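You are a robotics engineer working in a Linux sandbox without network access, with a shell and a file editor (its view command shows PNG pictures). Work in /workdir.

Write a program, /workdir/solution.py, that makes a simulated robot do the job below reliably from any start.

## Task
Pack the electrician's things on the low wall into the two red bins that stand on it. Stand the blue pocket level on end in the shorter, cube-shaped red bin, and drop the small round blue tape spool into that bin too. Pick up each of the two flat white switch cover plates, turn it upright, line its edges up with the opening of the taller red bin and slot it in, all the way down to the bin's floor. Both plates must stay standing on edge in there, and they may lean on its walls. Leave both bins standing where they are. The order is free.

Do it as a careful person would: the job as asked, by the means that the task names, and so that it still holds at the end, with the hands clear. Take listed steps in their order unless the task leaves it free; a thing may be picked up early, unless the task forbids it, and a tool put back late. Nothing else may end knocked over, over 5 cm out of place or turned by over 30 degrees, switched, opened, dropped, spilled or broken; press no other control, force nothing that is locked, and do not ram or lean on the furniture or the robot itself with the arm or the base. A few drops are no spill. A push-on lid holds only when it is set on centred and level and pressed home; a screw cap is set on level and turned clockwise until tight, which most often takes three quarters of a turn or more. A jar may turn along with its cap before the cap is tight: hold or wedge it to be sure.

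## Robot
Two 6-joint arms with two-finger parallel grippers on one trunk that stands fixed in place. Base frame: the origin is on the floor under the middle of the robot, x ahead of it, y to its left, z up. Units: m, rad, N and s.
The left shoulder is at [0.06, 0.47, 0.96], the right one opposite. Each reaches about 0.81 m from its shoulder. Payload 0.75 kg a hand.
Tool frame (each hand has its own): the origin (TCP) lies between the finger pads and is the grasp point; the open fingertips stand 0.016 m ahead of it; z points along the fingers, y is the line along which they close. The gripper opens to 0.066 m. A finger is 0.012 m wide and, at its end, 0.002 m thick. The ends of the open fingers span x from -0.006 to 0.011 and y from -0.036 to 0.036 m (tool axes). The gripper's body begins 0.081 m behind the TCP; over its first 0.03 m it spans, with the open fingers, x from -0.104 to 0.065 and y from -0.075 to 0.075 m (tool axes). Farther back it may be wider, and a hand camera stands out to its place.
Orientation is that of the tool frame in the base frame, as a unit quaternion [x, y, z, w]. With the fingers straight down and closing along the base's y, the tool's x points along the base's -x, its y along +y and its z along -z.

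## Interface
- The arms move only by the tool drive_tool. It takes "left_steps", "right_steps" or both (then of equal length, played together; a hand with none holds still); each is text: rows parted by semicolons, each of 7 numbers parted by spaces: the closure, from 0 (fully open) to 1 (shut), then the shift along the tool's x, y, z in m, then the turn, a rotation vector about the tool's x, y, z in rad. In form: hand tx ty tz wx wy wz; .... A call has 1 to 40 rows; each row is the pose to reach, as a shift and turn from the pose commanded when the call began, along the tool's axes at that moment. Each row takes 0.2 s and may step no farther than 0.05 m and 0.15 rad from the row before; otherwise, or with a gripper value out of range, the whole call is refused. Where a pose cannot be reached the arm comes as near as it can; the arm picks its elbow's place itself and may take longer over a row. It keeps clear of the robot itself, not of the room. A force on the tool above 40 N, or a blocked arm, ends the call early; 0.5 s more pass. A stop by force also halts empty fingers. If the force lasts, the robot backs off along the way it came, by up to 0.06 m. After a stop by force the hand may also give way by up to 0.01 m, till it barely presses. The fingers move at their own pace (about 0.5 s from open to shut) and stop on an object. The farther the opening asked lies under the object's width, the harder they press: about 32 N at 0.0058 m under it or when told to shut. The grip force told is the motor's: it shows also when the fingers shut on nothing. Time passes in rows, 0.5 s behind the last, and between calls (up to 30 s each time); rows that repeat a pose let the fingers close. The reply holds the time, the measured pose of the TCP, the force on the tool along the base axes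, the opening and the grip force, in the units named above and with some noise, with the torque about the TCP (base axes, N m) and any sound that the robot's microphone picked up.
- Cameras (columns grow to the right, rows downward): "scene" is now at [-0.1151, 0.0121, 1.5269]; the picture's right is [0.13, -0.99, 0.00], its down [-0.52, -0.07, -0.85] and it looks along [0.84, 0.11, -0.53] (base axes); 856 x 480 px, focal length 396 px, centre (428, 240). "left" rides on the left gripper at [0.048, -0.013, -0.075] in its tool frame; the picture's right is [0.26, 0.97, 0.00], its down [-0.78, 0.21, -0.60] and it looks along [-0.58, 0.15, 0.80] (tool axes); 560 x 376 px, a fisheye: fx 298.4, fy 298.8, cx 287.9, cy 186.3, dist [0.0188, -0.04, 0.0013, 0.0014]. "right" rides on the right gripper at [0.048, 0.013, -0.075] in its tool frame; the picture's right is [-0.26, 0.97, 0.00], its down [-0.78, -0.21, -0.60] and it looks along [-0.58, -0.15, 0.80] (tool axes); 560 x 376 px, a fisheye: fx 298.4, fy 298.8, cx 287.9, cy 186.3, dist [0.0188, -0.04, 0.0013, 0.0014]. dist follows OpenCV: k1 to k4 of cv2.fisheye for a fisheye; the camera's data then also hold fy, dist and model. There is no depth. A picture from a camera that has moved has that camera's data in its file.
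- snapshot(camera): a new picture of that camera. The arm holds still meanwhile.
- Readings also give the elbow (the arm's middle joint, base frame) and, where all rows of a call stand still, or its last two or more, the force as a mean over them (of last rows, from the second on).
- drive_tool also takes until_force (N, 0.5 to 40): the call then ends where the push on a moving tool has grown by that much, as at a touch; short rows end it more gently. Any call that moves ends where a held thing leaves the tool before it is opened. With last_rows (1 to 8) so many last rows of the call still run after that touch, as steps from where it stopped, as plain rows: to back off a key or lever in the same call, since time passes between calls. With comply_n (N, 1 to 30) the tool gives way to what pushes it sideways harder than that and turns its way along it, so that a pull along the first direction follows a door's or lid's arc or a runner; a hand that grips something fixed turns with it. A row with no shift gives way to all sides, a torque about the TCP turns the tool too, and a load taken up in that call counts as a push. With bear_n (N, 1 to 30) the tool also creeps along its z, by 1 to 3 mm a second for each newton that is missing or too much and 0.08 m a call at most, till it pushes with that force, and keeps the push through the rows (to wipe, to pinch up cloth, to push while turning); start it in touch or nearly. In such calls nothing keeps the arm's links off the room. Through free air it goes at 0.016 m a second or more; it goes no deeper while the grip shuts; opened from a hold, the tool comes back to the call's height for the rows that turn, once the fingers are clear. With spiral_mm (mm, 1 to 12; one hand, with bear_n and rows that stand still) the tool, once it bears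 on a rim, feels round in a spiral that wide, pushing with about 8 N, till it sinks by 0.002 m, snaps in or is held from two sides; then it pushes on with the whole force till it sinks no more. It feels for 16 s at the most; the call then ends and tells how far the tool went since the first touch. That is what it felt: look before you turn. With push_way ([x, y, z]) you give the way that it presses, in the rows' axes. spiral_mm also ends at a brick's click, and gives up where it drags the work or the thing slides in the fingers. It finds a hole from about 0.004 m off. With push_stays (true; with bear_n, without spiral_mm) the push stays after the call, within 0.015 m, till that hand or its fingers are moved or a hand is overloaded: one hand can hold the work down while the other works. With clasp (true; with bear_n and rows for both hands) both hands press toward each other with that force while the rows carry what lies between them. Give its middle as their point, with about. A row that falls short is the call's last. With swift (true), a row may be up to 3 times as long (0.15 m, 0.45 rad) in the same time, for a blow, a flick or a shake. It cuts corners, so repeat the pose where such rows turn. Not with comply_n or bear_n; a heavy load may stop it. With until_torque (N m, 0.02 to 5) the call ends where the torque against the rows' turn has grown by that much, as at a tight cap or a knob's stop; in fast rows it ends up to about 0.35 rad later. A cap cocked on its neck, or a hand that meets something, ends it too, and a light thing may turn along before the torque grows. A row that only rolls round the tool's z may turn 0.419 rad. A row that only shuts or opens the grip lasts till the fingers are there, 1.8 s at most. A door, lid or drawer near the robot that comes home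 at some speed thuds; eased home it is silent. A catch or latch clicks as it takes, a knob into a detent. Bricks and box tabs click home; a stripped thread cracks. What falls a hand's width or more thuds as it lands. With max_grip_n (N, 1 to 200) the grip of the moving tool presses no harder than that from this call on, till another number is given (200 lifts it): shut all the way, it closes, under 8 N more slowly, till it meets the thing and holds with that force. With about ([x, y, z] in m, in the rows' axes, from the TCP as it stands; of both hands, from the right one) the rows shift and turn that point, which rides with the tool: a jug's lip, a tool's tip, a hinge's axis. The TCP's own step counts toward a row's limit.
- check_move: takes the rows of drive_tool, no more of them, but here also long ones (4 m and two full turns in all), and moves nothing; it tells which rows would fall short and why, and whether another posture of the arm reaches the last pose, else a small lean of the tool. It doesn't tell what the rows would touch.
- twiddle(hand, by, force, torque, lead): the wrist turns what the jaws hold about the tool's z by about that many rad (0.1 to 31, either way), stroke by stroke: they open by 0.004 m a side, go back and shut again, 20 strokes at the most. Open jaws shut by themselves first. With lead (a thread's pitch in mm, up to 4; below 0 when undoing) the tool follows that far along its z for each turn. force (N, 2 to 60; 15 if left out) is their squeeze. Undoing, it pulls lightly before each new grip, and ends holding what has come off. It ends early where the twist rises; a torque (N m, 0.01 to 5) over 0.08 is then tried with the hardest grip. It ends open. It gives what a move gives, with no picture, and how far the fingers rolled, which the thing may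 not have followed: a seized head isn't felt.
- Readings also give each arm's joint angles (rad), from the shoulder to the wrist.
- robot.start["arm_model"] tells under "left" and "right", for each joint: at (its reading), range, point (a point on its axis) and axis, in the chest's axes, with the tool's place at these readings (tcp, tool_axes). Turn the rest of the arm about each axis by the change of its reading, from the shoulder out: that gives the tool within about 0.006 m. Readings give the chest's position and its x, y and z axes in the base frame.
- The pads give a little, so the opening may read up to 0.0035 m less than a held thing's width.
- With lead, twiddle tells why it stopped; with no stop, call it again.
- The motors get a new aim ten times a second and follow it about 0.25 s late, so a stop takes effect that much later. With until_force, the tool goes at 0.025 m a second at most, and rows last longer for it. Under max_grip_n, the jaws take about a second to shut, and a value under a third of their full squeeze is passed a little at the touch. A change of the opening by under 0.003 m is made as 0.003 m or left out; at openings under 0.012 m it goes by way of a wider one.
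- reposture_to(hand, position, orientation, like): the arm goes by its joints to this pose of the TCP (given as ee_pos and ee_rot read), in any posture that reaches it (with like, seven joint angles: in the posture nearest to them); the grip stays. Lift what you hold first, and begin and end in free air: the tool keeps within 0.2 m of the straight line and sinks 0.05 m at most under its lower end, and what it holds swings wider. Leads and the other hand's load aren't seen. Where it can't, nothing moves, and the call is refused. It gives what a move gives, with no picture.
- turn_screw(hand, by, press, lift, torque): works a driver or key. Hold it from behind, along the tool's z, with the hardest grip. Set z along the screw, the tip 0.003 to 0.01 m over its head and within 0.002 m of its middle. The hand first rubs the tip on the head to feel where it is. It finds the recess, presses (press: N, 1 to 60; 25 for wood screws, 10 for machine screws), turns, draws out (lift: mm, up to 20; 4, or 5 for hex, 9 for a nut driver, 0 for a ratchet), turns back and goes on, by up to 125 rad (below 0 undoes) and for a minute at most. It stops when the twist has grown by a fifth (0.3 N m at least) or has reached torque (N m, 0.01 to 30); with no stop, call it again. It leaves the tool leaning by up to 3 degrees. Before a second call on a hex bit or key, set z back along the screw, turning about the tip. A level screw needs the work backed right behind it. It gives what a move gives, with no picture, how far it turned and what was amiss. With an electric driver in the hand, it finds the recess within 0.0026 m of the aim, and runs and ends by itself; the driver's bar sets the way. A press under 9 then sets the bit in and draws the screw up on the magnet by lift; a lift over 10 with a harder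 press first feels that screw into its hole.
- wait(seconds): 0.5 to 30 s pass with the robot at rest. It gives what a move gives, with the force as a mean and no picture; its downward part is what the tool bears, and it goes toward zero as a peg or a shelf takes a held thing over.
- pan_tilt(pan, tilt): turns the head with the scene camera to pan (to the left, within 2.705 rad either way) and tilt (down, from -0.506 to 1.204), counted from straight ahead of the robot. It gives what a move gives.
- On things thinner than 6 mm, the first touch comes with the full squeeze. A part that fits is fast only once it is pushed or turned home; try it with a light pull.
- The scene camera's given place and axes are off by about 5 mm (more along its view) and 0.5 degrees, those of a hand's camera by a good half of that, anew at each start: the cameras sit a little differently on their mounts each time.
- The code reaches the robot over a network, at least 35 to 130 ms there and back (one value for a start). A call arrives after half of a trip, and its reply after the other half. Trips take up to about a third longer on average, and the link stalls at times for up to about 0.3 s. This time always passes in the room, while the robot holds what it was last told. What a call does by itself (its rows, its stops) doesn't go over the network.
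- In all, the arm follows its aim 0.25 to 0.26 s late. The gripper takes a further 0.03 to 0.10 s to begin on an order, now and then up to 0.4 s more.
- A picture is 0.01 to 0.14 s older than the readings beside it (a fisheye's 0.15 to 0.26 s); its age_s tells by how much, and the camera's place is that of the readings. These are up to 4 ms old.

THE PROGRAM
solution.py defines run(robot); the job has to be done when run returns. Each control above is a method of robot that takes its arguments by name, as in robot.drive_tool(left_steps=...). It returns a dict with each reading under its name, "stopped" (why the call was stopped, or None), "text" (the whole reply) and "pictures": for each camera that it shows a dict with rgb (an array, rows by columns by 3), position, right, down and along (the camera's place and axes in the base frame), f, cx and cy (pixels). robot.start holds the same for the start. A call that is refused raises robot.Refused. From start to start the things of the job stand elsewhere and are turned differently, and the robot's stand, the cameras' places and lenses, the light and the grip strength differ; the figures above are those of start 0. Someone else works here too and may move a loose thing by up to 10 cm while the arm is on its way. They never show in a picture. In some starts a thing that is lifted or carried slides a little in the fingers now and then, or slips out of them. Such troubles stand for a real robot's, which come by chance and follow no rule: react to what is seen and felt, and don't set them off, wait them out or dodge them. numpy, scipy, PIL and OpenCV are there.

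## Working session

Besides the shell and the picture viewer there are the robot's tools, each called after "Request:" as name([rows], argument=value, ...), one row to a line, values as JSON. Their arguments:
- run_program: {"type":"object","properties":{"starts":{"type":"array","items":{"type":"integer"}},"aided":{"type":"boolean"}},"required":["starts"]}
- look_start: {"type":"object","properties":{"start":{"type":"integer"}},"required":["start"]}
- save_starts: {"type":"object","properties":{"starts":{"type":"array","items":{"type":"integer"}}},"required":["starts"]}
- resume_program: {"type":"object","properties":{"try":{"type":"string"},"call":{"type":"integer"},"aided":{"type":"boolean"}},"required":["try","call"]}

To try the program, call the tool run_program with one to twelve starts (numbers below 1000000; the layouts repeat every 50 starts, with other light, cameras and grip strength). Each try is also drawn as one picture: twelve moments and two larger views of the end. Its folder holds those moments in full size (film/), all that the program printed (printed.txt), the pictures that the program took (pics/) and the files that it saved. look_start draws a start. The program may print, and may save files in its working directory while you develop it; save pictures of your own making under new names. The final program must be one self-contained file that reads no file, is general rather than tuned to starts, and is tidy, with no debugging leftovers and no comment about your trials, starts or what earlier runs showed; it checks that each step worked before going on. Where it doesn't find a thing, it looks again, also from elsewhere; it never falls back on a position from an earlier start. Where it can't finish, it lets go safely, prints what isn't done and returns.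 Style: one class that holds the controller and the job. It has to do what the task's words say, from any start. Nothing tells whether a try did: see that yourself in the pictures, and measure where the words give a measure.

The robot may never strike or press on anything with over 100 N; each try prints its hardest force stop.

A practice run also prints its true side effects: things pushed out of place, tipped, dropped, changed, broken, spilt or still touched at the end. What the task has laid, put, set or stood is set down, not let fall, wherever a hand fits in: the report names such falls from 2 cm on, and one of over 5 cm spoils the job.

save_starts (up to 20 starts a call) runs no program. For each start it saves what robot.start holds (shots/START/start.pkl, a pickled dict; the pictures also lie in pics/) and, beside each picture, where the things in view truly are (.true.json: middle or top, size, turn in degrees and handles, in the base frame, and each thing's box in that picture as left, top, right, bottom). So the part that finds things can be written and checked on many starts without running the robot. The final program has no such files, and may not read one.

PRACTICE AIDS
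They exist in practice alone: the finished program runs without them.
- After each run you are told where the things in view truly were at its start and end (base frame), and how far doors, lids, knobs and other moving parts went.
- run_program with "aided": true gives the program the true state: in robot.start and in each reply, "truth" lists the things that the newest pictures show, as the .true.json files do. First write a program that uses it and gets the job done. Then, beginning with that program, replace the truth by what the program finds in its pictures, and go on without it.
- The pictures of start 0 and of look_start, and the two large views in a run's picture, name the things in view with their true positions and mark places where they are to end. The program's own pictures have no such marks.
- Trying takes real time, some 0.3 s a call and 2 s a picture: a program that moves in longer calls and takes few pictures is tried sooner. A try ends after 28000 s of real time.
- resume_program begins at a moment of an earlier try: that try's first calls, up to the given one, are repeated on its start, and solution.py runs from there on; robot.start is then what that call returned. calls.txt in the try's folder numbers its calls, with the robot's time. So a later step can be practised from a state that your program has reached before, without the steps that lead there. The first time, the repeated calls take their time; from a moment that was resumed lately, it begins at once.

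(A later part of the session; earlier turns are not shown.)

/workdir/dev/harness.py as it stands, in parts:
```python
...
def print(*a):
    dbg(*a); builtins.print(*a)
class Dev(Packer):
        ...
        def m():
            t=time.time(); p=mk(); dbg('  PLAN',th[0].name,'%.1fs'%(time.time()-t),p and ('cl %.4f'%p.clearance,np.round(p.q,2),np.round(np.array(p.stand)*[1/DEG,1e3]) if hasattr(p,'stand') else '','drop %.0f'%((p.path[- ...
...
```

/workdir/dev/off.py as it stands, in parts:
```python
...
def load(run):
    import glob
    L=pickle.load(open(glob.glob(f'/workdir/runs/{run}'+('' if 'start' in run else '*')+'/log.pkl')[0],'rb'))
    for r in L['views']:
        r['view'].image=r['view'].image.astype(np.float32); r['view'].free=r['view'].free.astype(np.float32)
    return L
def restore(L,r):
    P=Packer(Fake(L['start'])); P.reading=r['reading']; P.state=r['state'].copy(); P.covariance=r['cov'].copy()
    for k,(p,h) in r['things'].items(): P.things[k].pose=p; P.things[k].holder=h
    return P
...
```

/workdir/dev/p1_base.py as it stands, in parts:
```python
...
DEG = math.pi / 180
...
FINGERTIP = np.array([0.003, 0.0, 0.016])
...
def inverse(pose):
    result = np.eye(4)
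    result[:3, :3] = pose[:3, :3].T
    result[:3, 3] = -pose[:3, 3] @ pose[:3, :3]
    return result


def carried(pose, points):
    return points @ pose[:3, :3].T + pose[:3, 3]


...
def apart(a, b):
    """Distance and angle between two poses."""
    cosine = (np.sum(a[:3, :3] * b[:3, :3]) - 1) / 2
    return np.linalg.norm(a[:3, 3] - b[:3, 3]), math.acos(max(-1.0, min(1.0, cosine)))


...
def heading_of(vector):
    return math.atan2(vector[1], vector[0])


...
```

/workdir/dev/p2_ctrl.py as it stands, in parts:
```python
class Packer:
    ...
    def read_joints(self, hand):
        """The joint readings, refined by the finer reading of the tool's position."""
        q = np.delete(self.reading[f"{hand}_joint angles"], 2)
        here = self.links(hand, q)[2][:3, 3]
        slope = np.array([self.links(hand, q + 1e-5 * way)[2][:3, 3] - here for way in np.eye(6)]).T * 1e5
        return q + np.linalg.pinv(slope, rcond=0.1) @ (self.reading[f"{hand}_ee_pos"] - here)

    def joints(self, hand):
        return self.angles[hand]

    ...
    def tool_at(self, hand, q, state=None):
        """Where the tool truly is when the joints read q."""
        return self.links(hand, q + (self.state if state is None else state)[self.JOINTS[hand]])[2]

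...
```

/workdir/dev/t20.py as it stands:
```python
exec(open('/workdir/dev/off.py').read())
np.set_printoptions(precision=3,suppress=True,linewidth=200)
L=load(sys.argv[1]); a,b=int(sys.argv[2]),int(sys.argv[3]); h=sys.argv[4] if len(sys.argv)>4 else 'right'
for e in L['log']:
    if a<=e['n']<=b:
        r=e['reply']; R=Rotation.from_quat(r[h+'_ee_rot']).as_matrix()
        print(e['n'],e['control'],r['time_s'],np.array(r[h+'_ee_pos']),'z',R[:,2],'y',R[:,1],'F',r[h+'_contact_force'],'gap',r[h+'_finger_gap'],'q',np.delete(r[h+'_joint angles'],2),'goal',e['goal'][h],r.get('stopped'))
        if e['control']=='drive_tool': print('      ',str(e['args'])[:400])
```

```bash
cd /workdir/dev; python3 t20.py 036_start163 153 168 right | grep -v "^      " | cut -c1-250; python3 t55.py 036_start163 34,36,37,62,64,65
```

```text
154 reposture_to 194.7 [ 0.567 -0.325  0.984] z [-0.017  0.034 -0.999] y [0.181 0.983 0.03 ] F [-27.5, -7.8, -8.1] gap 0.066 q [0.265 0.656 0.84  0.037 1.655 0.449] goal [0.265 0.665 0.825 0.038 1.661 0.448] None
155 reposture_to 195.7 [ 0.569 -0.325  0.941] z [-0.009  0.033 -0.999] y [0.187 0.982 0.031] F [23.8, 7.5, 3.5] gap 0.066 q [0.265 0.654 0.988 0.035 1.499 0.45 ] goal [0.265 0.664 0.994 0.038 1.494 0.448] None
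156 wait 196.8 [ 0.569 -0.325  0.94 ] z [-0.009  0.033 -0.999] y [0.189 0.981 0.031] F [21.6, 5.8, 3.7] gap 0.066 q [0.265 0.654 0.99  0.035 1.497 0.45 ] goal [0.265 0.664 0.994 0.038 1.494 0.448] None
158 drive_tool 198.8 [ 0.569 -0.325  0.905] z [-0.011  0.031 -0.999] y [0.195 0.98  0.028] F [4.2, 2.1, 5.9] gap 0.066 q [0.265 0.679 1.065 0.035 1.403 0.456] goal [0.264 0.682 1.068 0.038 1.402 0.45 ] None
159 wait 199.9 [ 0.569 -0.325  0.905] z [-0.013  0.031 -0.999] y [0.197 0.98  0.028] F [3.4, 2.0, 5.7] gap 0.066 q [0.264 0.679 1.065 0.035 1.403 0.456] goal [0.264 0.682 1.068 0.038 1.402 0.45 ] None
161 drive_tool 202.0 [ 0.571 -0.326  0.894] z [-0.003  0.032 -0.999] y [0.197 0.98  0.031] F [17.9, 5.5, 18.0] gap 0.066 q [0.264 0.686 1.091 0.033 1.36  0.456] goal [0.264 0.698 1.1   0.039 1.354 0.45 ] None
162 wait 203.1 [ 0.571 -0.326  0.894] z [-0.001  0.032 -0.999] y [0.197 0.98  0.031] F [16.3, 4.7, 17.6] gap 0.066 q [0.264 0.686 1.091 0.031 1.358 0.456] goal [0.264 0.698 1.1   0.039 1.354 0.45 ] None
164 drive_tool 206.5 [ 0.559 -0.326  0.894] z [ 0.018  0.045 -0.999] y [-0.291  0.956  0.038] F [23.0, 6.2, 4.5] gap 0.066 q [ 0.265  0.623  1.199  0.04   1.29  -0.042] goal [ 0.271  0.639  1.207  0.041  1.287 -0.036] None
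165 drive_tool 208.5 [ 0.554 -0.326  0.931] z [-0.011  0.043 -0.999] y [-0.297  0.954  0.044] F [-1.1, -0.5, -8.7] gap 0.066 q [ 0.265  0.599  1.119  0.045  1.424 -0.044] goal [ 0.271  0.599  1.108  0.041  1.426 -0.036] None
166 wait 209.6 [ 0.555 -0.326  0.932] z [-0.011  0.043 -0.999] y [-0.297  0.954  0.044] F [0.2, 0.1, -7.6] gap 0.066 q [ 0.265  0.599  1.117  0.045  1.426 -0.044] goal [ 0.271  0.599  1.108  0.041  1.426 -0.036] None
168 reposture_to 211.9 [ 0.571 -0.327  0.985] z [-0.021  0.039 -0.999] y [0.132 0.991 0.036] F [-27.7, -8.0, -7.2] gap 0.066 q [0.257 0.672 0.808 0.044 1.672 0.391] goal [0.258 0.681 0.795 0.041 1.675 0.396] None
```

View /tmp/a.png

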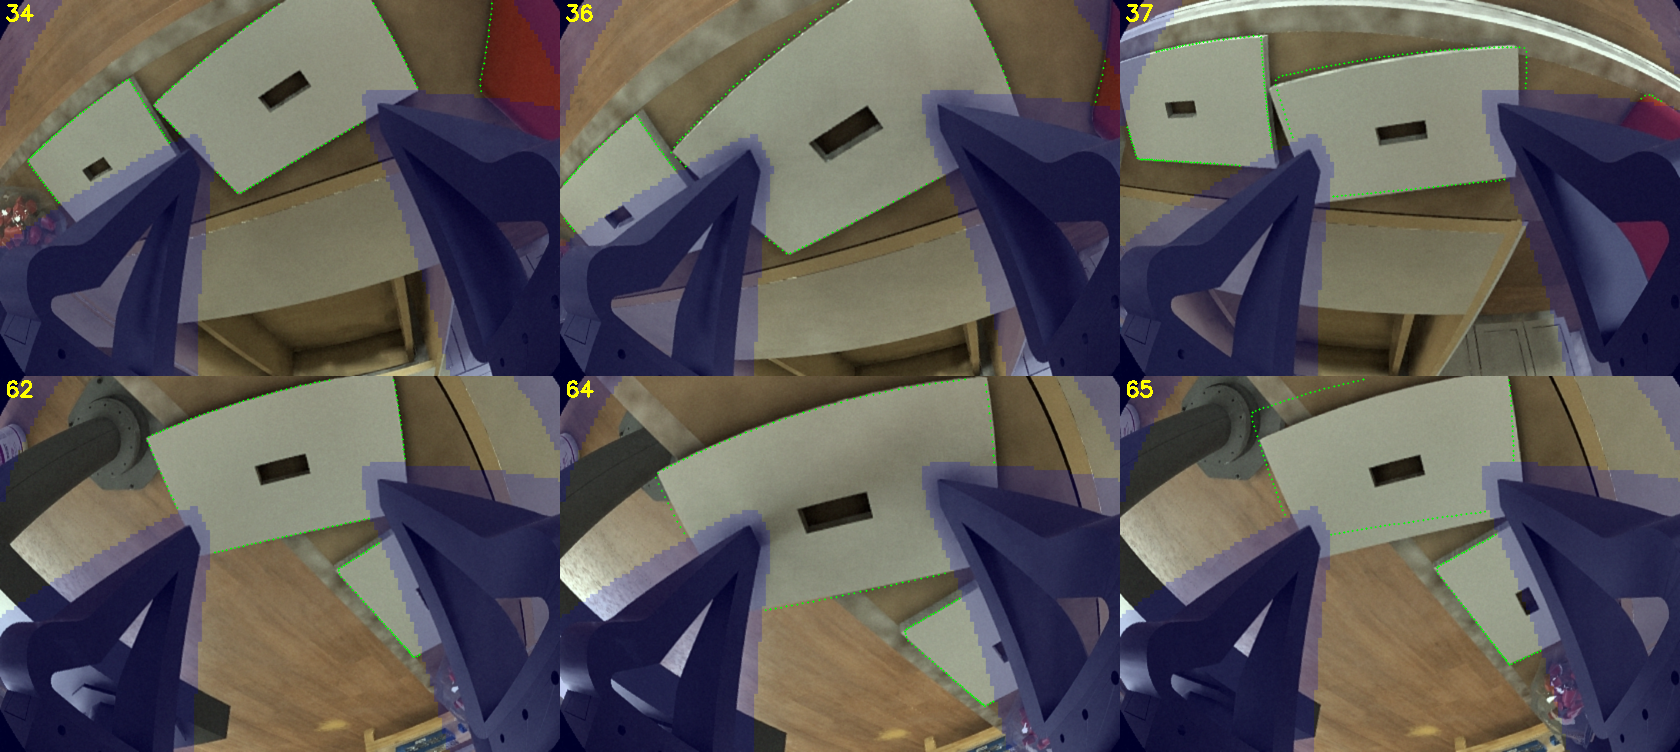

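```bash
cd /workdir/dev; cat > t61.py <<'E'
import glob,re
exec(open('off.py').read())
for d in sorted(glob.glob('../runs/03[456]*')):
    txt=open(d+'/debug.txt').read().split('\n')
    S=[(i,l) for i,l in enumerate(txt) if 'STROKE' in l]
    if not any(int(l.split()[-1])>12 for i,l in S): print(d[8:],len(S),'ok'); continue
    L=load(d[8:]); V={r['n']:r for r in L['views']}; print(d[8:])
    for i,l in S:
        ns=[int(m.group(1)) for x in txt[max(0,i-4):i] if (m:=re.match(r' v(\d+)',x))]
        n=ns[-1]
        if n+1 not in V: continue
        a,b,c=V[n-1],V[n],V[n+1]
        name=max(('first plate','second plate'),key=lambda k:apart(b['things'][k][0],c['things'][k][0])[0]+.03*apart(b['things'][k][0],c['things'][k][0])[1] if b['things'][k][0] is not None and c['things'][k][0] is not None and not c['things'][k][1] else -1)
        P=restore(L,b); gap=b['reading']['right_finger_gap']
        T0=P.tool_at('right',a['view'].joints['right'])
        e=[e for e in L['log'] if e['control']=='drive_tool' and e['reply']['time_s']>a['reading']['time_s']][0]
        P.reading=e['reply']; T1=P.tool_at('right',P.read_joints('right'))
        p0,p1=b['things'][name][0],c['things'][name][0]
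        out=[]
        for s in(-1,1):
            tip=FINGERTIP+Y*s*gap/2; w0,w1=carried(T0,tip),carried(T1,tip)
            moved=carried(p1@inverse(p0),w0)
            out.append('slip %4.1f of %4.1f z %.1f/%.1f'%(np.linalg.norm((moved-w1)[:2])*1e3,np.linalg.norm((w1-w0)[:2])*1e3,(w0[2]-.8775)*1e3,(w1[2]-.8775)*1e3))
        print('  ',l.strip()[7:].ljust(30),'y-head %4.0f'%(heading_of(T0[:3,1])/DEG),*out,sep=' | ')
E
python3 t61.py
```

```text
034_start123
   | press 4 turned 22 short 8      | y-head   90 | slip  1.1 of 28.1 z 1.4/1.3 | slip  8.6 of 22.7 z 1.4/1.2
   | press 4 turned 32 short 6      | y-head  132 | slip  6.8 of 21.0 z 2.4/1.6 | slip  0.9 of 31.4 z 2.1/1.1
   | press 4 turned 4 short 2       | y-head  -36 | slip  2.7 of  1.2 z -0.7/-0.7 | slip  0.6 of  5.6 z -0.5/-0.3
   | press 4 turned 22 short 13     | y-head   90 | slip  8.8 of 12.5 z -1.0/0.1 | slip  6.3 of 34.9 z -1.0/-0.5
   | press 7 turned 19 short 5      | y-head  132 | slip  6.5 of 13.2 z -0.8/0.5 | slip  2.2 of 13.6 z -1.4/-1.0
   | press 7 turned 29 short 0      | y-head  151 | slip  1.9 of 16.4 z -0.6/0.8 | slip  1.9 of 16.8 z -1.4/-1.2
034_start124
   | press 4 turned 12 short 0      | y-head  -43 | slip  0.6 of 22.0 z -0.3/-0.5 | slip  0.9 of 13.4 z 0.2/0.4
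   | press 4 turned 15 short 15     | y-head   90 | slip  5.7 of 18.6 z -0.3/-0.1 | slip 12.8 of 33.4 z -0.4/-0.3
   | press 7 turned 14 short 9      | y-head   85 | slip 10.6 of  9.6 z -0.6/0.1 | slip  1.1 of 15.7 z -0.6/-0.5
   | press 7 turned 31 short 1      | y-head  139 | slip  4.6 of 16.7 z -0.6/1.1 | slip  4.4 of 18.9 z -1.3/-1.0
034_start129
   | press 4 turned 2 short 2       | y-head   90 | slip  4.0 of 13.0 z -0.2/0.3 | slip  2.0 of 13.0 z -0.2/0.0
   | press 4 turned 7 short 22      | y-head   88 | slip  2.4 of 17.1 z -0.2/-0.0 | slip 24.5 of 16.3 z -0.1/0.6
   | press 7 turned 27 short 14     | y-head   81 | slip  0.1 of 18.3 z -0.5/-0.5 | slip 15.0 of 26.4 z -0.2/0.6
   | press 10 turned 19 short 8     | y-head   55 | slip  1.9 of 13.9 z -0.8/-0.7 | slip  8.2 of 17.5 z 0.2/1.7
   | press 10 turned 35 short 0     | y-head -144 | slip  2.2 of 21.9 z 0.1/1.5 | slip  2.0 of 18.6 z -1.0/-0.9
   | press 4 turned 0 short 0       | y-head   90 | slip  0.9 of 13.3 z -0.2/0.1 | slip  0.9 of 13.4 z -0.0/0.4
   | press 4 turned 17 short 13     | y-head   90 | slip 16.5 of  8.4 z -0.3/0.7 | slip  1.9 of 25.7 z -0.2/0.2
   | press 7 turned 36 short 0      | y-head  148 | slip  4.3 of 29.6 z 0.0/0.7 | slip  4.5 of 11.6 z -0.8/-1.4
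   | press 7 turned 36 short 0      | y-head  143 | slip  0.6 of 21.3 z 0.3/1.1 | slip  0.7 of 19.2 z -0.2/-0.3
034_start165
   | press 4 turned 2 short 0       | y-head  178 | slip  0.5 of 18.8 z 0.4/1.0 | slip  0.5 of 19.1 z 0.1/0.1
   | press 4 turned 22 short 13     | y-head   90 | slip 12.6 of  8.8 z -0.1/-0.2 | slip  2.7 of 41.1 z -0.2/-0.3
   | press 7 turned 24 short 0      | y-head  152 | slip  1.8 of 16.2 z 0.2/0.9 | slip  1.8 of 12.4 z -0.6/-1.0
   | press 7 turned 24 short 0      | y-head  136 | slip  1.5 of 11.7 z -0.1/0.8 | slip  1.4 of 16.6 z -0.8/-1.0
034_start27
   | press 4 turned 18 short 12     | y-head   90 | slip  4.1 of 28.3 z -0.7/-0.4 | slip  9.9 of 17.7 z -0.8/-0.4
   | press 7 turned 10 short 26     | y-head   73 | slip  6.6 of 22.9 z -1.2/-0.8 | slip 23.6 of 18.6 z -0.7/0.5
   | press 10 turned 14 short 17    | y-head   62 | slip  3.6 of 14.9 z -1.2/-1.2 | slip 19.6 of 21.2 z -0.4/1.1
   | press 10 turned 20 short 4     | y-head   49 | slip  1.9 of 13.7 z -1.5/-1.1 | slip  2.5 of 14.5 z -0.6/1.1
   | press 10 turned 28 short 0     | y-head -152 | slip  0.2 of 17.9 z -0.1/0.9 | slip  0.4 of 16.1 z -0.9/-0.8
   | press 4 turned 11 short 14     | y-head   90 | slip  1.6 of 26.3 z -0.8/-0.3 | slip 14.5 of 13.2 z -0.7/0.2
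   | press 7 turned 23 short 16     | y-head -101 | slip 19.7 of 13.4 z -0.3/0.9 | slip  1.5 of 31.1 z -0.7/-0.7
034_start70
   | press 4 turned 5 short 30      | y-head  -90 | slip  2.7 of  6.9 z 0.3/1.4 | slip 34.9 of 43.7 z 0.2/0.6
   | press 7 turned 20 short 18     | y-head   85 | slip  0.8 of 32.4 z -0.5/-0.3 | slip 21.2 of 12.3 z 0.1/1.3
   | press 10 turned 15 short 13    | y-head   66 | slip  0.9 of 17.8 z -1.2/-0.6 | slip 15.8 of 14.3 z -0.3/1.5
   | press 10 turned 40 short 1     | y-head   10 | slip  3.3 of 22.8 z -1.0/-0.8 | slip  2.8 of 22.7 z 0.1/0.9
   | press 4 turned 16 short 15     | y-head   90 | slip 16.5 of 13.6 z -1.0/-0.1 | slip  1.0 of 28.4 z -1.1/-0.5
   | press 7 turned 36 short 1      | y-head  146 | slip  2.2 of 34.8 z -0.6/0.6 | slip  2.0 of  8.8 z -1.4/-1.3
   | press 7 turned 39 short 0      | y-head  141 | slip  2.5 of 20.6 z -0.4/0.4 | slip  2.5 of 22.8 z -1.1/-1.2
035_start150
   | press 6 turned 3 short 0       | y-head   13 | slip  0.3 of 26.3 z -0.8/-0.4 | slip  0.3 of 25.7 z -0.1/1.1
   | press 6 turned 0 short 0       | y-head   90 | slip  1.4 of 17.0 z -0.6/-0.2 | slip  1.2 of 16.8 z -0.5/0.0
   | press 6 turned 12 short 17     | y-head -130 | slip 21.1 of 18.9 z -0.3/1.0 | slip  1.2 of 15.8 z -0.7/-0.5
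   | press 8 turned 27 short 11     | y-head -123 | slip 13.4 of 23.0 z -0.2/1.4 | slip  1.4 of 19.9 z -0.8/-0.6
   | press 8 turned 25 short 0      | y-head   50 | slip  1.6 of 13.4 z -1.3/-1.1 | slip  1.5 of 14.8 z -0.7/0.7
   | press 8 turned 25 short 0      | y-head   25 | slip  2.3 of 14.0 z -1.3/-1.0 | slip  2.4 of 14.3 z -0.6/0.6
035_start151 4 ok
035_start152
   | press 6 turned 20 short 15     | y-head   70 | slip  1.3 of 34.0 z -0.4/-0.3 | slip 17.0 of 10.6 z 0.0/1.2
   | press 8 turned 25 short 0      | y-head   30 | slip  0.3 of 15.0 z 0.2/0.3 | slip  0.3 of 13.9 z 1.0/2.3
   | press 8 turned 35 short 0      | y-head   25 | slip  0.4 of 20.3 z -1.3/-1.1 | slip  0.6 of 19.8 z -0.4/0.4
   | press 6 turned 32 short 3      | y-head   90 | slip  5.4 of 13.1 z -0.2/0.9 | slip  2.2 of 36.6 z -0.1/0.4
   | press 6 turned 31 short 7      | y-head  122 | slip  7.8 of 24.6 z 0.1/1.4 | slip  1.8 of 22.7 z -0.2/0.0
035_start153 3 ok
035_start154
   | press 6 turned 13 short 17     | y-head   90 | slip 18.7 of 28.3 z 1.3/1.6 | slip  4.4 of 21.6 z 1.2/1.2
   | press 8 turned 13 short 10     | y-head  104 | slip 14.0 of 10.8 z 2.7/2.6 | slip  3.3 of 18.8 z 2.8/2.5
   | press 8 turned 25 short 8      | y-head  117 | slip 14.8 of 26.0 z 2.8/3.3 | slip  6.3 of 17.0 z 2.5/2.4
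   | press 8 turned 9 short 1       | y-head  -38 | slip  1.1 of  2.8 z -0.8/-0.7 | slip  0.8 of  8.9 z 0.3/1.2
   | press 6 turned 29 short 11     | y-head   90 | slip 13.1 of 12.3 z -0.3/0.4 | slip  1.5 of 37.5 z -0.3/-0.2
   | press 6 turned 39 short 1      | y-head  140 | slip  1.6 of 30.0 z -0.1/0.7 | slip  0.3 of 17.5 z -1.0/-1.0
035_start155 4 ok
035_start156
   | press 6 turned 12 short 0      | y-head  179 | slip  1.2 of 25.0 z 0.3/1.5 | slip  1.2 of 23.9 z -0.1/-0.2
   | press 6 turned 22 short 8      | y-head   90 | slip  5.5 of 12.8 z -0.6/-0.2 | slip  3.2 of 28.8 z -0.7/-0.5
   | press 6 turned 16 short 18     | y-head  112 | slip 21.2 of 14.7 z -0.5/1.1 | slip  2.1 of 24.2 z -0.8/-0.2
   | press 8 turned 26 short 0      | y-head  148 | slip  1.2 of 21.1 z -0.5/0.9 | slip  1.3 of  8.2 z -1.5/-1.3
   | press 8 turned 26 short 0      | y-head  154 | slip  2.3 of 15.4 z 0.1/1.3 | slip  2.3 of 14.7 z -0.9/-0.9
035_start157
   | press 6 turned 9 short 31      | y-head   90 | slip 11.3 of 39.1 z -0.9/-0.9 | slip 32.5 of 34.3 z -0.9/-1.1
   | press 8 turned 14 short 22     | y-head  -41 | slip  1.7 of 24.6 z -3.8/-3.3 | slip 25.0 of 19.8 z -3.6/-2.7
   | press 10 turned 20 short 9     | y-head  -48 | slip  1.5 of 17.7 z -4.2/-3.8 | slip 11.3 of 15.8 z -3.6/-2.3
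   | press 10 turned 36 short 2     | y-head  -48 | slip  0.9 of 21.8 z -4.5/-4.4 | slip  2.8 of 21.0 z -3.8/-2.7
   | press 6 turned 17 short 13     | y-head   90 | slip 15.6 of  4.9 z -1.1/0.1 | slip  1.6 of 30.7 z -1.4/-0.7
   | press 8 turned 19 short 18     | y-head  107 | slip 21.9 of 12.0 z -0.9/0.7 | slip  1.9 of 30.2 z -1.3/-0.8
   | press 10 turned 22 short 5     | y-head  126 | slip  6.0 of 14.6 z -0.8/0.1 | slip  1.1 of 16.3 z -1.4/-1.4
   | press 10 turned 32 short 0     | y-head  148 | slip  0.8 of 17.1 z -1.0/0.9 | slip  0.7 of 18.8 z -1.8/-1.5
035_start158 4 ok
035_start159 3 ok
035_start160
   | press 6 turned 12 short 0      | y-head  -32 | slip  2.0 of 22.2 z -0.3/0.3 | slip  2.0 of 17.1 z 0.5/1.9
   | press 6 turned 15 short 15     | y-head   90 | slip  4.2 of 15.4 z -0.6/-0.7 | slip 20.5 of 19.8 z -0.5/-0.0
   | press 8 turned 23 short 15     | y-head -125 | slip 17.9 of 22.8 z 0.2/1.7 | slip  1.0 of 21.0 z -0.3/0.0
   | press 10 turned 20 short 6     | y-head   52 | slip  1.8 of 12.8 z -1.0/-0.5 | slip  9.3 of 17.2 z -0.4/1.5
   | press 10 turned 32 short 0     | y-head   33 | slip  4.2 of 18.0 z -0.7/-0.5 | slip  4.2 of 18.4 z 0.2/2.1
035_start161
   | press 6 turned 0 short 0       | y-head   90 | slip  3.7 of 15.3 z -1.2/-0.3 | slip  3.7 of 15.3 z -1.2/-0.4
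   | press 6 turned 30 short 0      | y-head   90 | slip  4.2 of 14.1 z -0.6/-0.6 | slip  4.6 of 19.4 z -0.6/0.0
   | press 6 turned 21 short 9      | y-head   60 | slip  0.1 of 18.6 z -1.4/-1.0 | slip 10.3 of 16.5 z -0.7/0.4
   | press 6 turned 39 short 0      | y-head   39 | slip  0.5 of 22.9 z -1.3/-0.8 | slip  0.5 of 21.5 z -0.6/0.8
   | press 6 turned 0 short 0       | y-head   91 | slip  1.2 of 16.9 z -0.9/0.2 | slip  1.4 of 16.8 z -1.0/-0.1
   | press 6 turned 15 short 15     | y-head  130 | slip 18.3 of 17.5 z -0.9/0.3 | slip  1.3 of 17.1 z -1.1/-0.6
   | press 8 turned 32 short 5      | y-head  145 | slip  6.6 of 35.0 z -1.0/0.7 | slip  1.8 of  8.8 z -1.7/-1.4
   | press 8 turned 20 short 2      | y-head  137 | slip  2.7 of 11.6 z -0.9/0.9 | slip  1.6 of 12.4 z -1.7/-1.2
   | press 8 turned 23 short 0      | y-head  157 | slip  1.5 of 13.5 z -0.7/1.0 | slip  1.5 of 12.9 z -1.6/-1.3
036_start151
   | press 6 turned 2 short 0       | y-head   43 | slip  0.5 of 18.0 z 0.3/-0.3 | slip  0.4 of 16.5 z 1.1/1.5
   | press 6 turned 25 short 15     | y-head   89 | slip 19.1 of 18.0 z -0.8/-0.5 | slip  1.5 of 43.9 z -0.8/-0.8
   | press 8 turned 29 short 1      | y-head  135 | slip  1.8 of 14.1 z -1.0/0.1 | slip  2.8 of 17.4 z -1.8/-1.9
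   | press 8 turned 27 short 0      | y-head  143 | slip  0.9 of 14.4 z -0.9/-0.1 | slip  1.1 of 16.0 z -1.4/-1.8
036_start162
   | press 6 turned 0 short 0       | y-head   91 | slip  0.8 of 16.7 z -0.5/-0.2 | slip  1.2 of 16.7 z -0.6/-0.1
   | press 6 turned 8 short 22      | y-head   90 | slip  2.7 of 15.5 z -0.7/-0.1 | slip 23.4 of 18.5 z -0.5/0.0
   | press 8 turned 25 short 16     | y-head   98 | slip 18.6 of 16.7 z -0.7/0.2 | slip  1.2 of 29.6 z -0.7/-0.7
   | press 10 turned 25 short 4     | y-head  123 | slip  5.4 of 16.4 z -0.5/0.5 | slip  2.0 of 15.7 z -1.0/-1.0
   | press 10 turned 32 short 0     | y-head  148 | slip  2.3 of 19.0 z -0.1/1.1 | slip  2.3 of 17.7 z -1.0/-1.1
   | press 6 turned 25 short 5      | y-head   90 | slip  7.4 of 20.9 z -0.8/0.3 | slip  1.5 of 30.9 z -0.8/-0.6
   | press 6 turned 22 short 10     | y-head  115 | slip 12.7 of 14.1 z -0.6/0.0 | slip  1.4 of 23.0 z -0.9/-0.9
   | press 6 turned 22 short 0      | y-head  158 | slip  1.7 of 11.7 z -0.4/0.3 | slip  1.8 of 12.3 z -1.2/-1.2
   | press 6 turned 21 short 0      | y-head  159 | slip  1.6 of 12.5 z -0.4/0.8 | slip  1.6 of 11.9 z -1.2/-0.9
036_start163
   | press 6 turned 8 short 27      | y-head   70 | slip  6.3 of 20.9 z -0.4/-0.1 | slip 28.7 of 28.3 z -0.4/-0.4
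   | press 8 turned 4 short 27      | y-head   78 | slip  3.7 of  7.9 z -0.6/-0.1 | slip 29.1 of 26.8 z -0.0/0.5
   | press 10 turned 3 short 26     | y-head   82 | slip  4.2 of  5.0 z -0.5/0.4 | slip 28.0 of 27.5 z -0.5/0.2
   | press 10 turned 4 short 24     | y-head   85 | slip  3.0 of  8.9 z -0.7/-0.1 | slip 24.8 of 28.9 z -0.5/-0.3
   | press 10 turned 3 short 28     | y-head   68 | slip  4.2 of  4.8 z -0.8/-0.3 | slip 30.3 of 30.7 z -0.2/0.1
   | press 10 turned 2 short 23     | y-head   91 | slip  4.4 of  1.5 z -0.5/-0.0 | slip 23.3 of 25.9 z -0.4/-0.4
   | press 10 turned 10 short 14    | y-head   92 | slip  2.3 of  9.5 z -0.8/-0.3 | slip 13.3 of 26.5 z -1.1/-1.2
   | press 10 turned 13 short 11    | y-head  -37 | slip  2.2 of 19.4 z -1.1/-0.9 | slip 14.1 of 12.0 z -0.3/1.1
   | press 10 turned 19 short 5     | y-head  -44 | slip  2.7 of 21.3 z -1.2/-1.0 | slip  8.1 of 11.6 z -0.4/0.9
   | press 10 turned 5 short 0      | y-head  -25 | slip  3.5 of  8.8 z -1.4/-1.1 | slip  3.4 of  3.9 z -0.4/1.1
   | press 6 turned 11 short 29     | y-head   90 | slip  2.1 of 25.1 z -0.8/-0.8 | slip 33.5 of 20.4 z -0.5/0.4
   | press 8 turned 11 short 23     | y-head   80 | slip  0.7 of 18.7 z -1.1/-1.0 | slip 27.6 of 20.9 z -0.7/0.2
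   | press 10 turned 11 short 18    | y-head   68 | slip  3.2 of 13.0 z -1.5/-1.0 | slip 18.2 of 20.8 z -0.9/0.9
   | press 10 turned 25 short 1     | y-head   58 | slip  1.9 of  9.9 z -2.1/-2.1 | slip  1.7 of 18.2 z -1.2/0.1
   | press 10 turned 23 short 0     | y-head   33 | slip  2.8 of 10.3 z -1.6/-1.6 | slip  2.7 of 15.9 z -0.4/1.0
036_start164
   | press 6 turned 16 short 7      | y-head   46 | slip  0.3 of 19.7 z -0.8/-0.3 | slip  7.7 of 11.5 z -0.2/1.2
   | press 6 turned 27 short 2      | y-head   30 | slip  1.3 of 22.4 z -0.4/-0.7 | slip  3.1 of 17.0 z 0.3/0.9
   | press 6 turned 23 short 17     | y-head   90 | slip 21.4 of 21.3 z -0.5/0.6 | slip  1.7 of 41.6 z -0.7/-0.4
   | press 8 turned 34 short 0      | y-head  133 | slip  2.7 of 26.8 z -0.7/0.3 | slip  3.1 of 11.0 z -1.5/-1.8
   | press 8 turned 24 short 1      | y-head  147 | slip  2.1 of 14.8 z -0.6/0.7 | slip  2.2 of 12.7 z -1.4/-1.1
036_start166
   | press 6 turned 9 short 0       | y-head -179 | slip  1.6 of 16.7 z 0.1/1.9 | slip  1.6 of 15.8 z -0.8/-0.1
   | press 6 turned 0 short 0       | y-head   90 | slip  2.0 of 15.2 z -0.0/0.9 | slip  2.0 of 15.2 z -0.0/0.7
   | press 6 turned 16 short 14     | y-head  110 | slip 17.4 of 16.7 z -0.7/0.4 | slip  1.2 of 17.4 z -0.8/-0.2
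   | press 8 turned 37 short 0      | y-head  145 | slip  1.7 of 31.4 z -0.7/0.2 | slip  1.8 of 10.9 z -1.4/-1.7
   | press 8 turned 37 short 0      | y-head  143 | slip  1.2 of 23.4 z -0.3/1.2 | slip  1.1 of 19.5 z -1.1/-1.0
036_start167
   | press 6 turned 1 short 0       | y-head   -1 | slip  2.1 of 17.2 z -0.5/-0.2 | slip  2.1 of 17.3 z 0.5/1.5
   | press 6 turned 11 short 29     | y-head   90 | slip 32.0 of 30.3 z -0.9/-0.6 | slip  1.7 of 19.7 z -0.9/-0.1
   | press 8 turned 20 short 14     | y-head -141 | slip 17.0 of 14.2 z -0.4/1.3 | slip  1.2 of 31.9 z -1.3/-0.6
   | press 10 turned 15 short 9     | y-head   58 | slip  1.4 of 16.6 z -1.6/-0.8 | slip 11.6 of 13.8 z -1.1/0.8
   | press 10 turned 30 short 3     | y-head   44 | slip  1.0 of 21.4 z -1.6/-1.3 | slip  4.3 of 17.7 z -0.8/1.2
036_start168
   | press 6 turned 3 short 0       | y-head -172 | slip  2.2 of 29.2 z -0.4/0.8 | slip  2.2 of 28.8 z -0.9/-0.9
   | press 6 turned 12 short 17     | y-head   90 | slip  4.0 of 17.4 z -1.1/-1.2 | slip 23.1 of 18.5 z -0.9/-0.5
   | press 8 turned 16 short 23     | y-head   78 | slip  1.7 of 24.1 z -1.2/-0.8 | slip 27.1 of 20.3 z -0.9/0.5
   | press 10 turned 30 short 1     | y-head   62 | slip  3.3 of 11.4 z -1.5/-1.7 | slip  3.3 of 22.6 z -0.9/0.2
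   | press 10 turned 32 short 0     | y-head   32 | slip  3.9 of 14.2 z -1.3/-1.4 | slip  3.9 of 22.0 z -0.2/1.5
036_start169
   | press 6 turned 13 short 22     | y-head   90 | slip  1.0 of 30.9 z -0.3/0.2 | slip 23.9 of 16.7 z -0.4/0.8
   | press 8 turned 7 short 22      | y-head   76 | slip  1.5 of 14.7 z -0.8/-0.1 | slip 22.9 of 17.2 z -0.4/1.4
   | press 10 turned 30 short 0     | y-head   30 | slip  0.4 of 14.0 z -1.6/-1.1 | slip  0.8 of 21.4 z -0.4/1.7
   | press 10 turned 31 short 0     | y-head   40 | slip  2.9 of 15.8 z -1.2/-0.8 | slip  2.9 of 19.2 z -0.0/2.0
   | press 6 turned 0 short 0       | y-head   90 | slip  1.1 of 17.6 z -0.6/0.1 | slip  1.3 of 17.5 z -0.8/-0.2
   | press 6 turned 13 short 17     | y-head   90 | slip  6.0 of 15.3 z -0.6/0.0 | slip 12.7 of 18.3 z -0.5/-0.3
   | press 8 turned 15 short 23     | y-head  103 | slip 26.6 of 17.8 z -0.6/0.8 | slip  1.4 of 25.8 z -1.0/-0.4
   | press 10 turned 31 short 0     | y-head  158 | slip  2.4 of 27.2 z -0.6/1.3 | slip  2.4 of  8.1 z -1.8/-1.5
   | press 10 turned 31 short 0     | y-head  149 | slip  3.4 of 20.2 z -0.2/1.7 | slip  3.4 of 14.9 z -1.3/-1.0
036_start170
   | press 6 turned 15 short 25     | y-head   90 | slip  2.1 of 20.7 z 0.1/0.9 | slip 26.7 of 24.4 z 0.3/0.4
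   | press 8 turned 32 short 0      | y-head  105 | slip  2.4 of 12.7 z -1.0/0.0 | slip  2.1 of 25.3 z -1.0/-0.9
   | press 8 turned 30 short 2      | y-head  138 | slip  2.9 of 15.5 z -0.5/0.8 | slip  1.5 of 23.0 z -1.2/-1.1
   | press 6 turned 9 short 31      | y-head   90 | slip 33.7 of 26.7 z -0.4/-0.2 | slip  2.2 of 18.7 z -0.6/0.3
   | press 8 turned 18 short 17     | y-head   81 | slip  1.3 of 33.1 z -1.1/-0.6 | slip 20.3 of  9.1 z -0.7/0.6
   | press 10 turned 17 short 9     | y-head   63 | slip  1.5 of 18.8 z -1.3/-0.8 | slip 11.9 of 13.9 z -0.9/0.8
   | press 10 turned 36 short 0     | y-head   46 | slip  2.9 of 21.5 z -1.3/-1.2 | slip  2.8 of 19.1 z -0.5/1.4
036_start171
   | press 6 turned 24 short 12     | y-head   90 | slip  2.7 of 30.5 z -0.6/-0.4 | slip 11.8 of 20.6 z -0.4/-0.3
   | press 6 turned 20 short 3      | y-head  -47 | slip  2.7 of 21.0 z -0.5/-0.8 | slip  0.8 of 10.2 z -0.3/0.1
   | press 6 turned 28 short 9      | y-head  133 | slip 10.5 of 21.0 z 2.5/3.1 | slip  0.9 of 23.7 z 2.0/2.0
   | press 6 turned 0 short 0       | y-head   90 | slip  1.4 of 17.9 z -0.9/-0.6 | slip  1.4 of 17.8 z -0.9/-0.7
   | press 6 turned 10 short 19     | y-head   89 | slip  2.0 of 18.9 z -1.0/-0.9 | slip 23.0 of 15.1 z -0.9/-0.2
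   | press 8 turned 28 short 12     | y-head   79 | slip  1.0 of 20.6 z -0.9/-0.5 | slip 14.4 of 23.9 z -0.7/0.7
   | press 10 turned 26 short 0     | y-head   52 | slip  2.9 of 11.3 z -1.8/-2.0 | slip  2.4 of 18.0 z -1.2/0.0
   | press 10 turned 26 short 0     | y-head   26 | slip  1.9 of 13.5 z -1.5/-1.7 | slip  1.9 of 16.9 z -0.7/0.5
036_start172 7 ok
036_start173
   | press 6 turned 22 short 8      | y-head   90 | slip  7.5 of 28.1 z 1.9/2.1 | slip  4.5 of 22.5 z 1.7/1.8
   | press 6 turned 25 short 13     | y-head  113 | slip 16.2 of 17.9 z 3.0/3.7 | slip  2.1 of 28.1 z 2.8/3.0
   | press 8 turned 14 short 1      | y-head  -43 | slip  1.0 of  2.9 z 0.2/0.0 | slip  0.1 of 12.6 z 0.7/1.6
   | press 6 turned 11 short 19     | y-head  130 | slip 21.1 of 16.4 z 0.3/2.0 | slip  1.1 of 21.4 z -0.2/0.4
   | press 8 turned 11 short 13     | y-head  141 | slip 15.6 of 20.5 z 0.3/1.6 | slip  1.5 of  9.5 z -0.6/-0.6
   | press 10 turned 37 short 0     | y-head  153 | slip  1.6 of 35.5 z -0.0/1.7 | slip  1.8 of  8.1 z -1.4/-1.1
```

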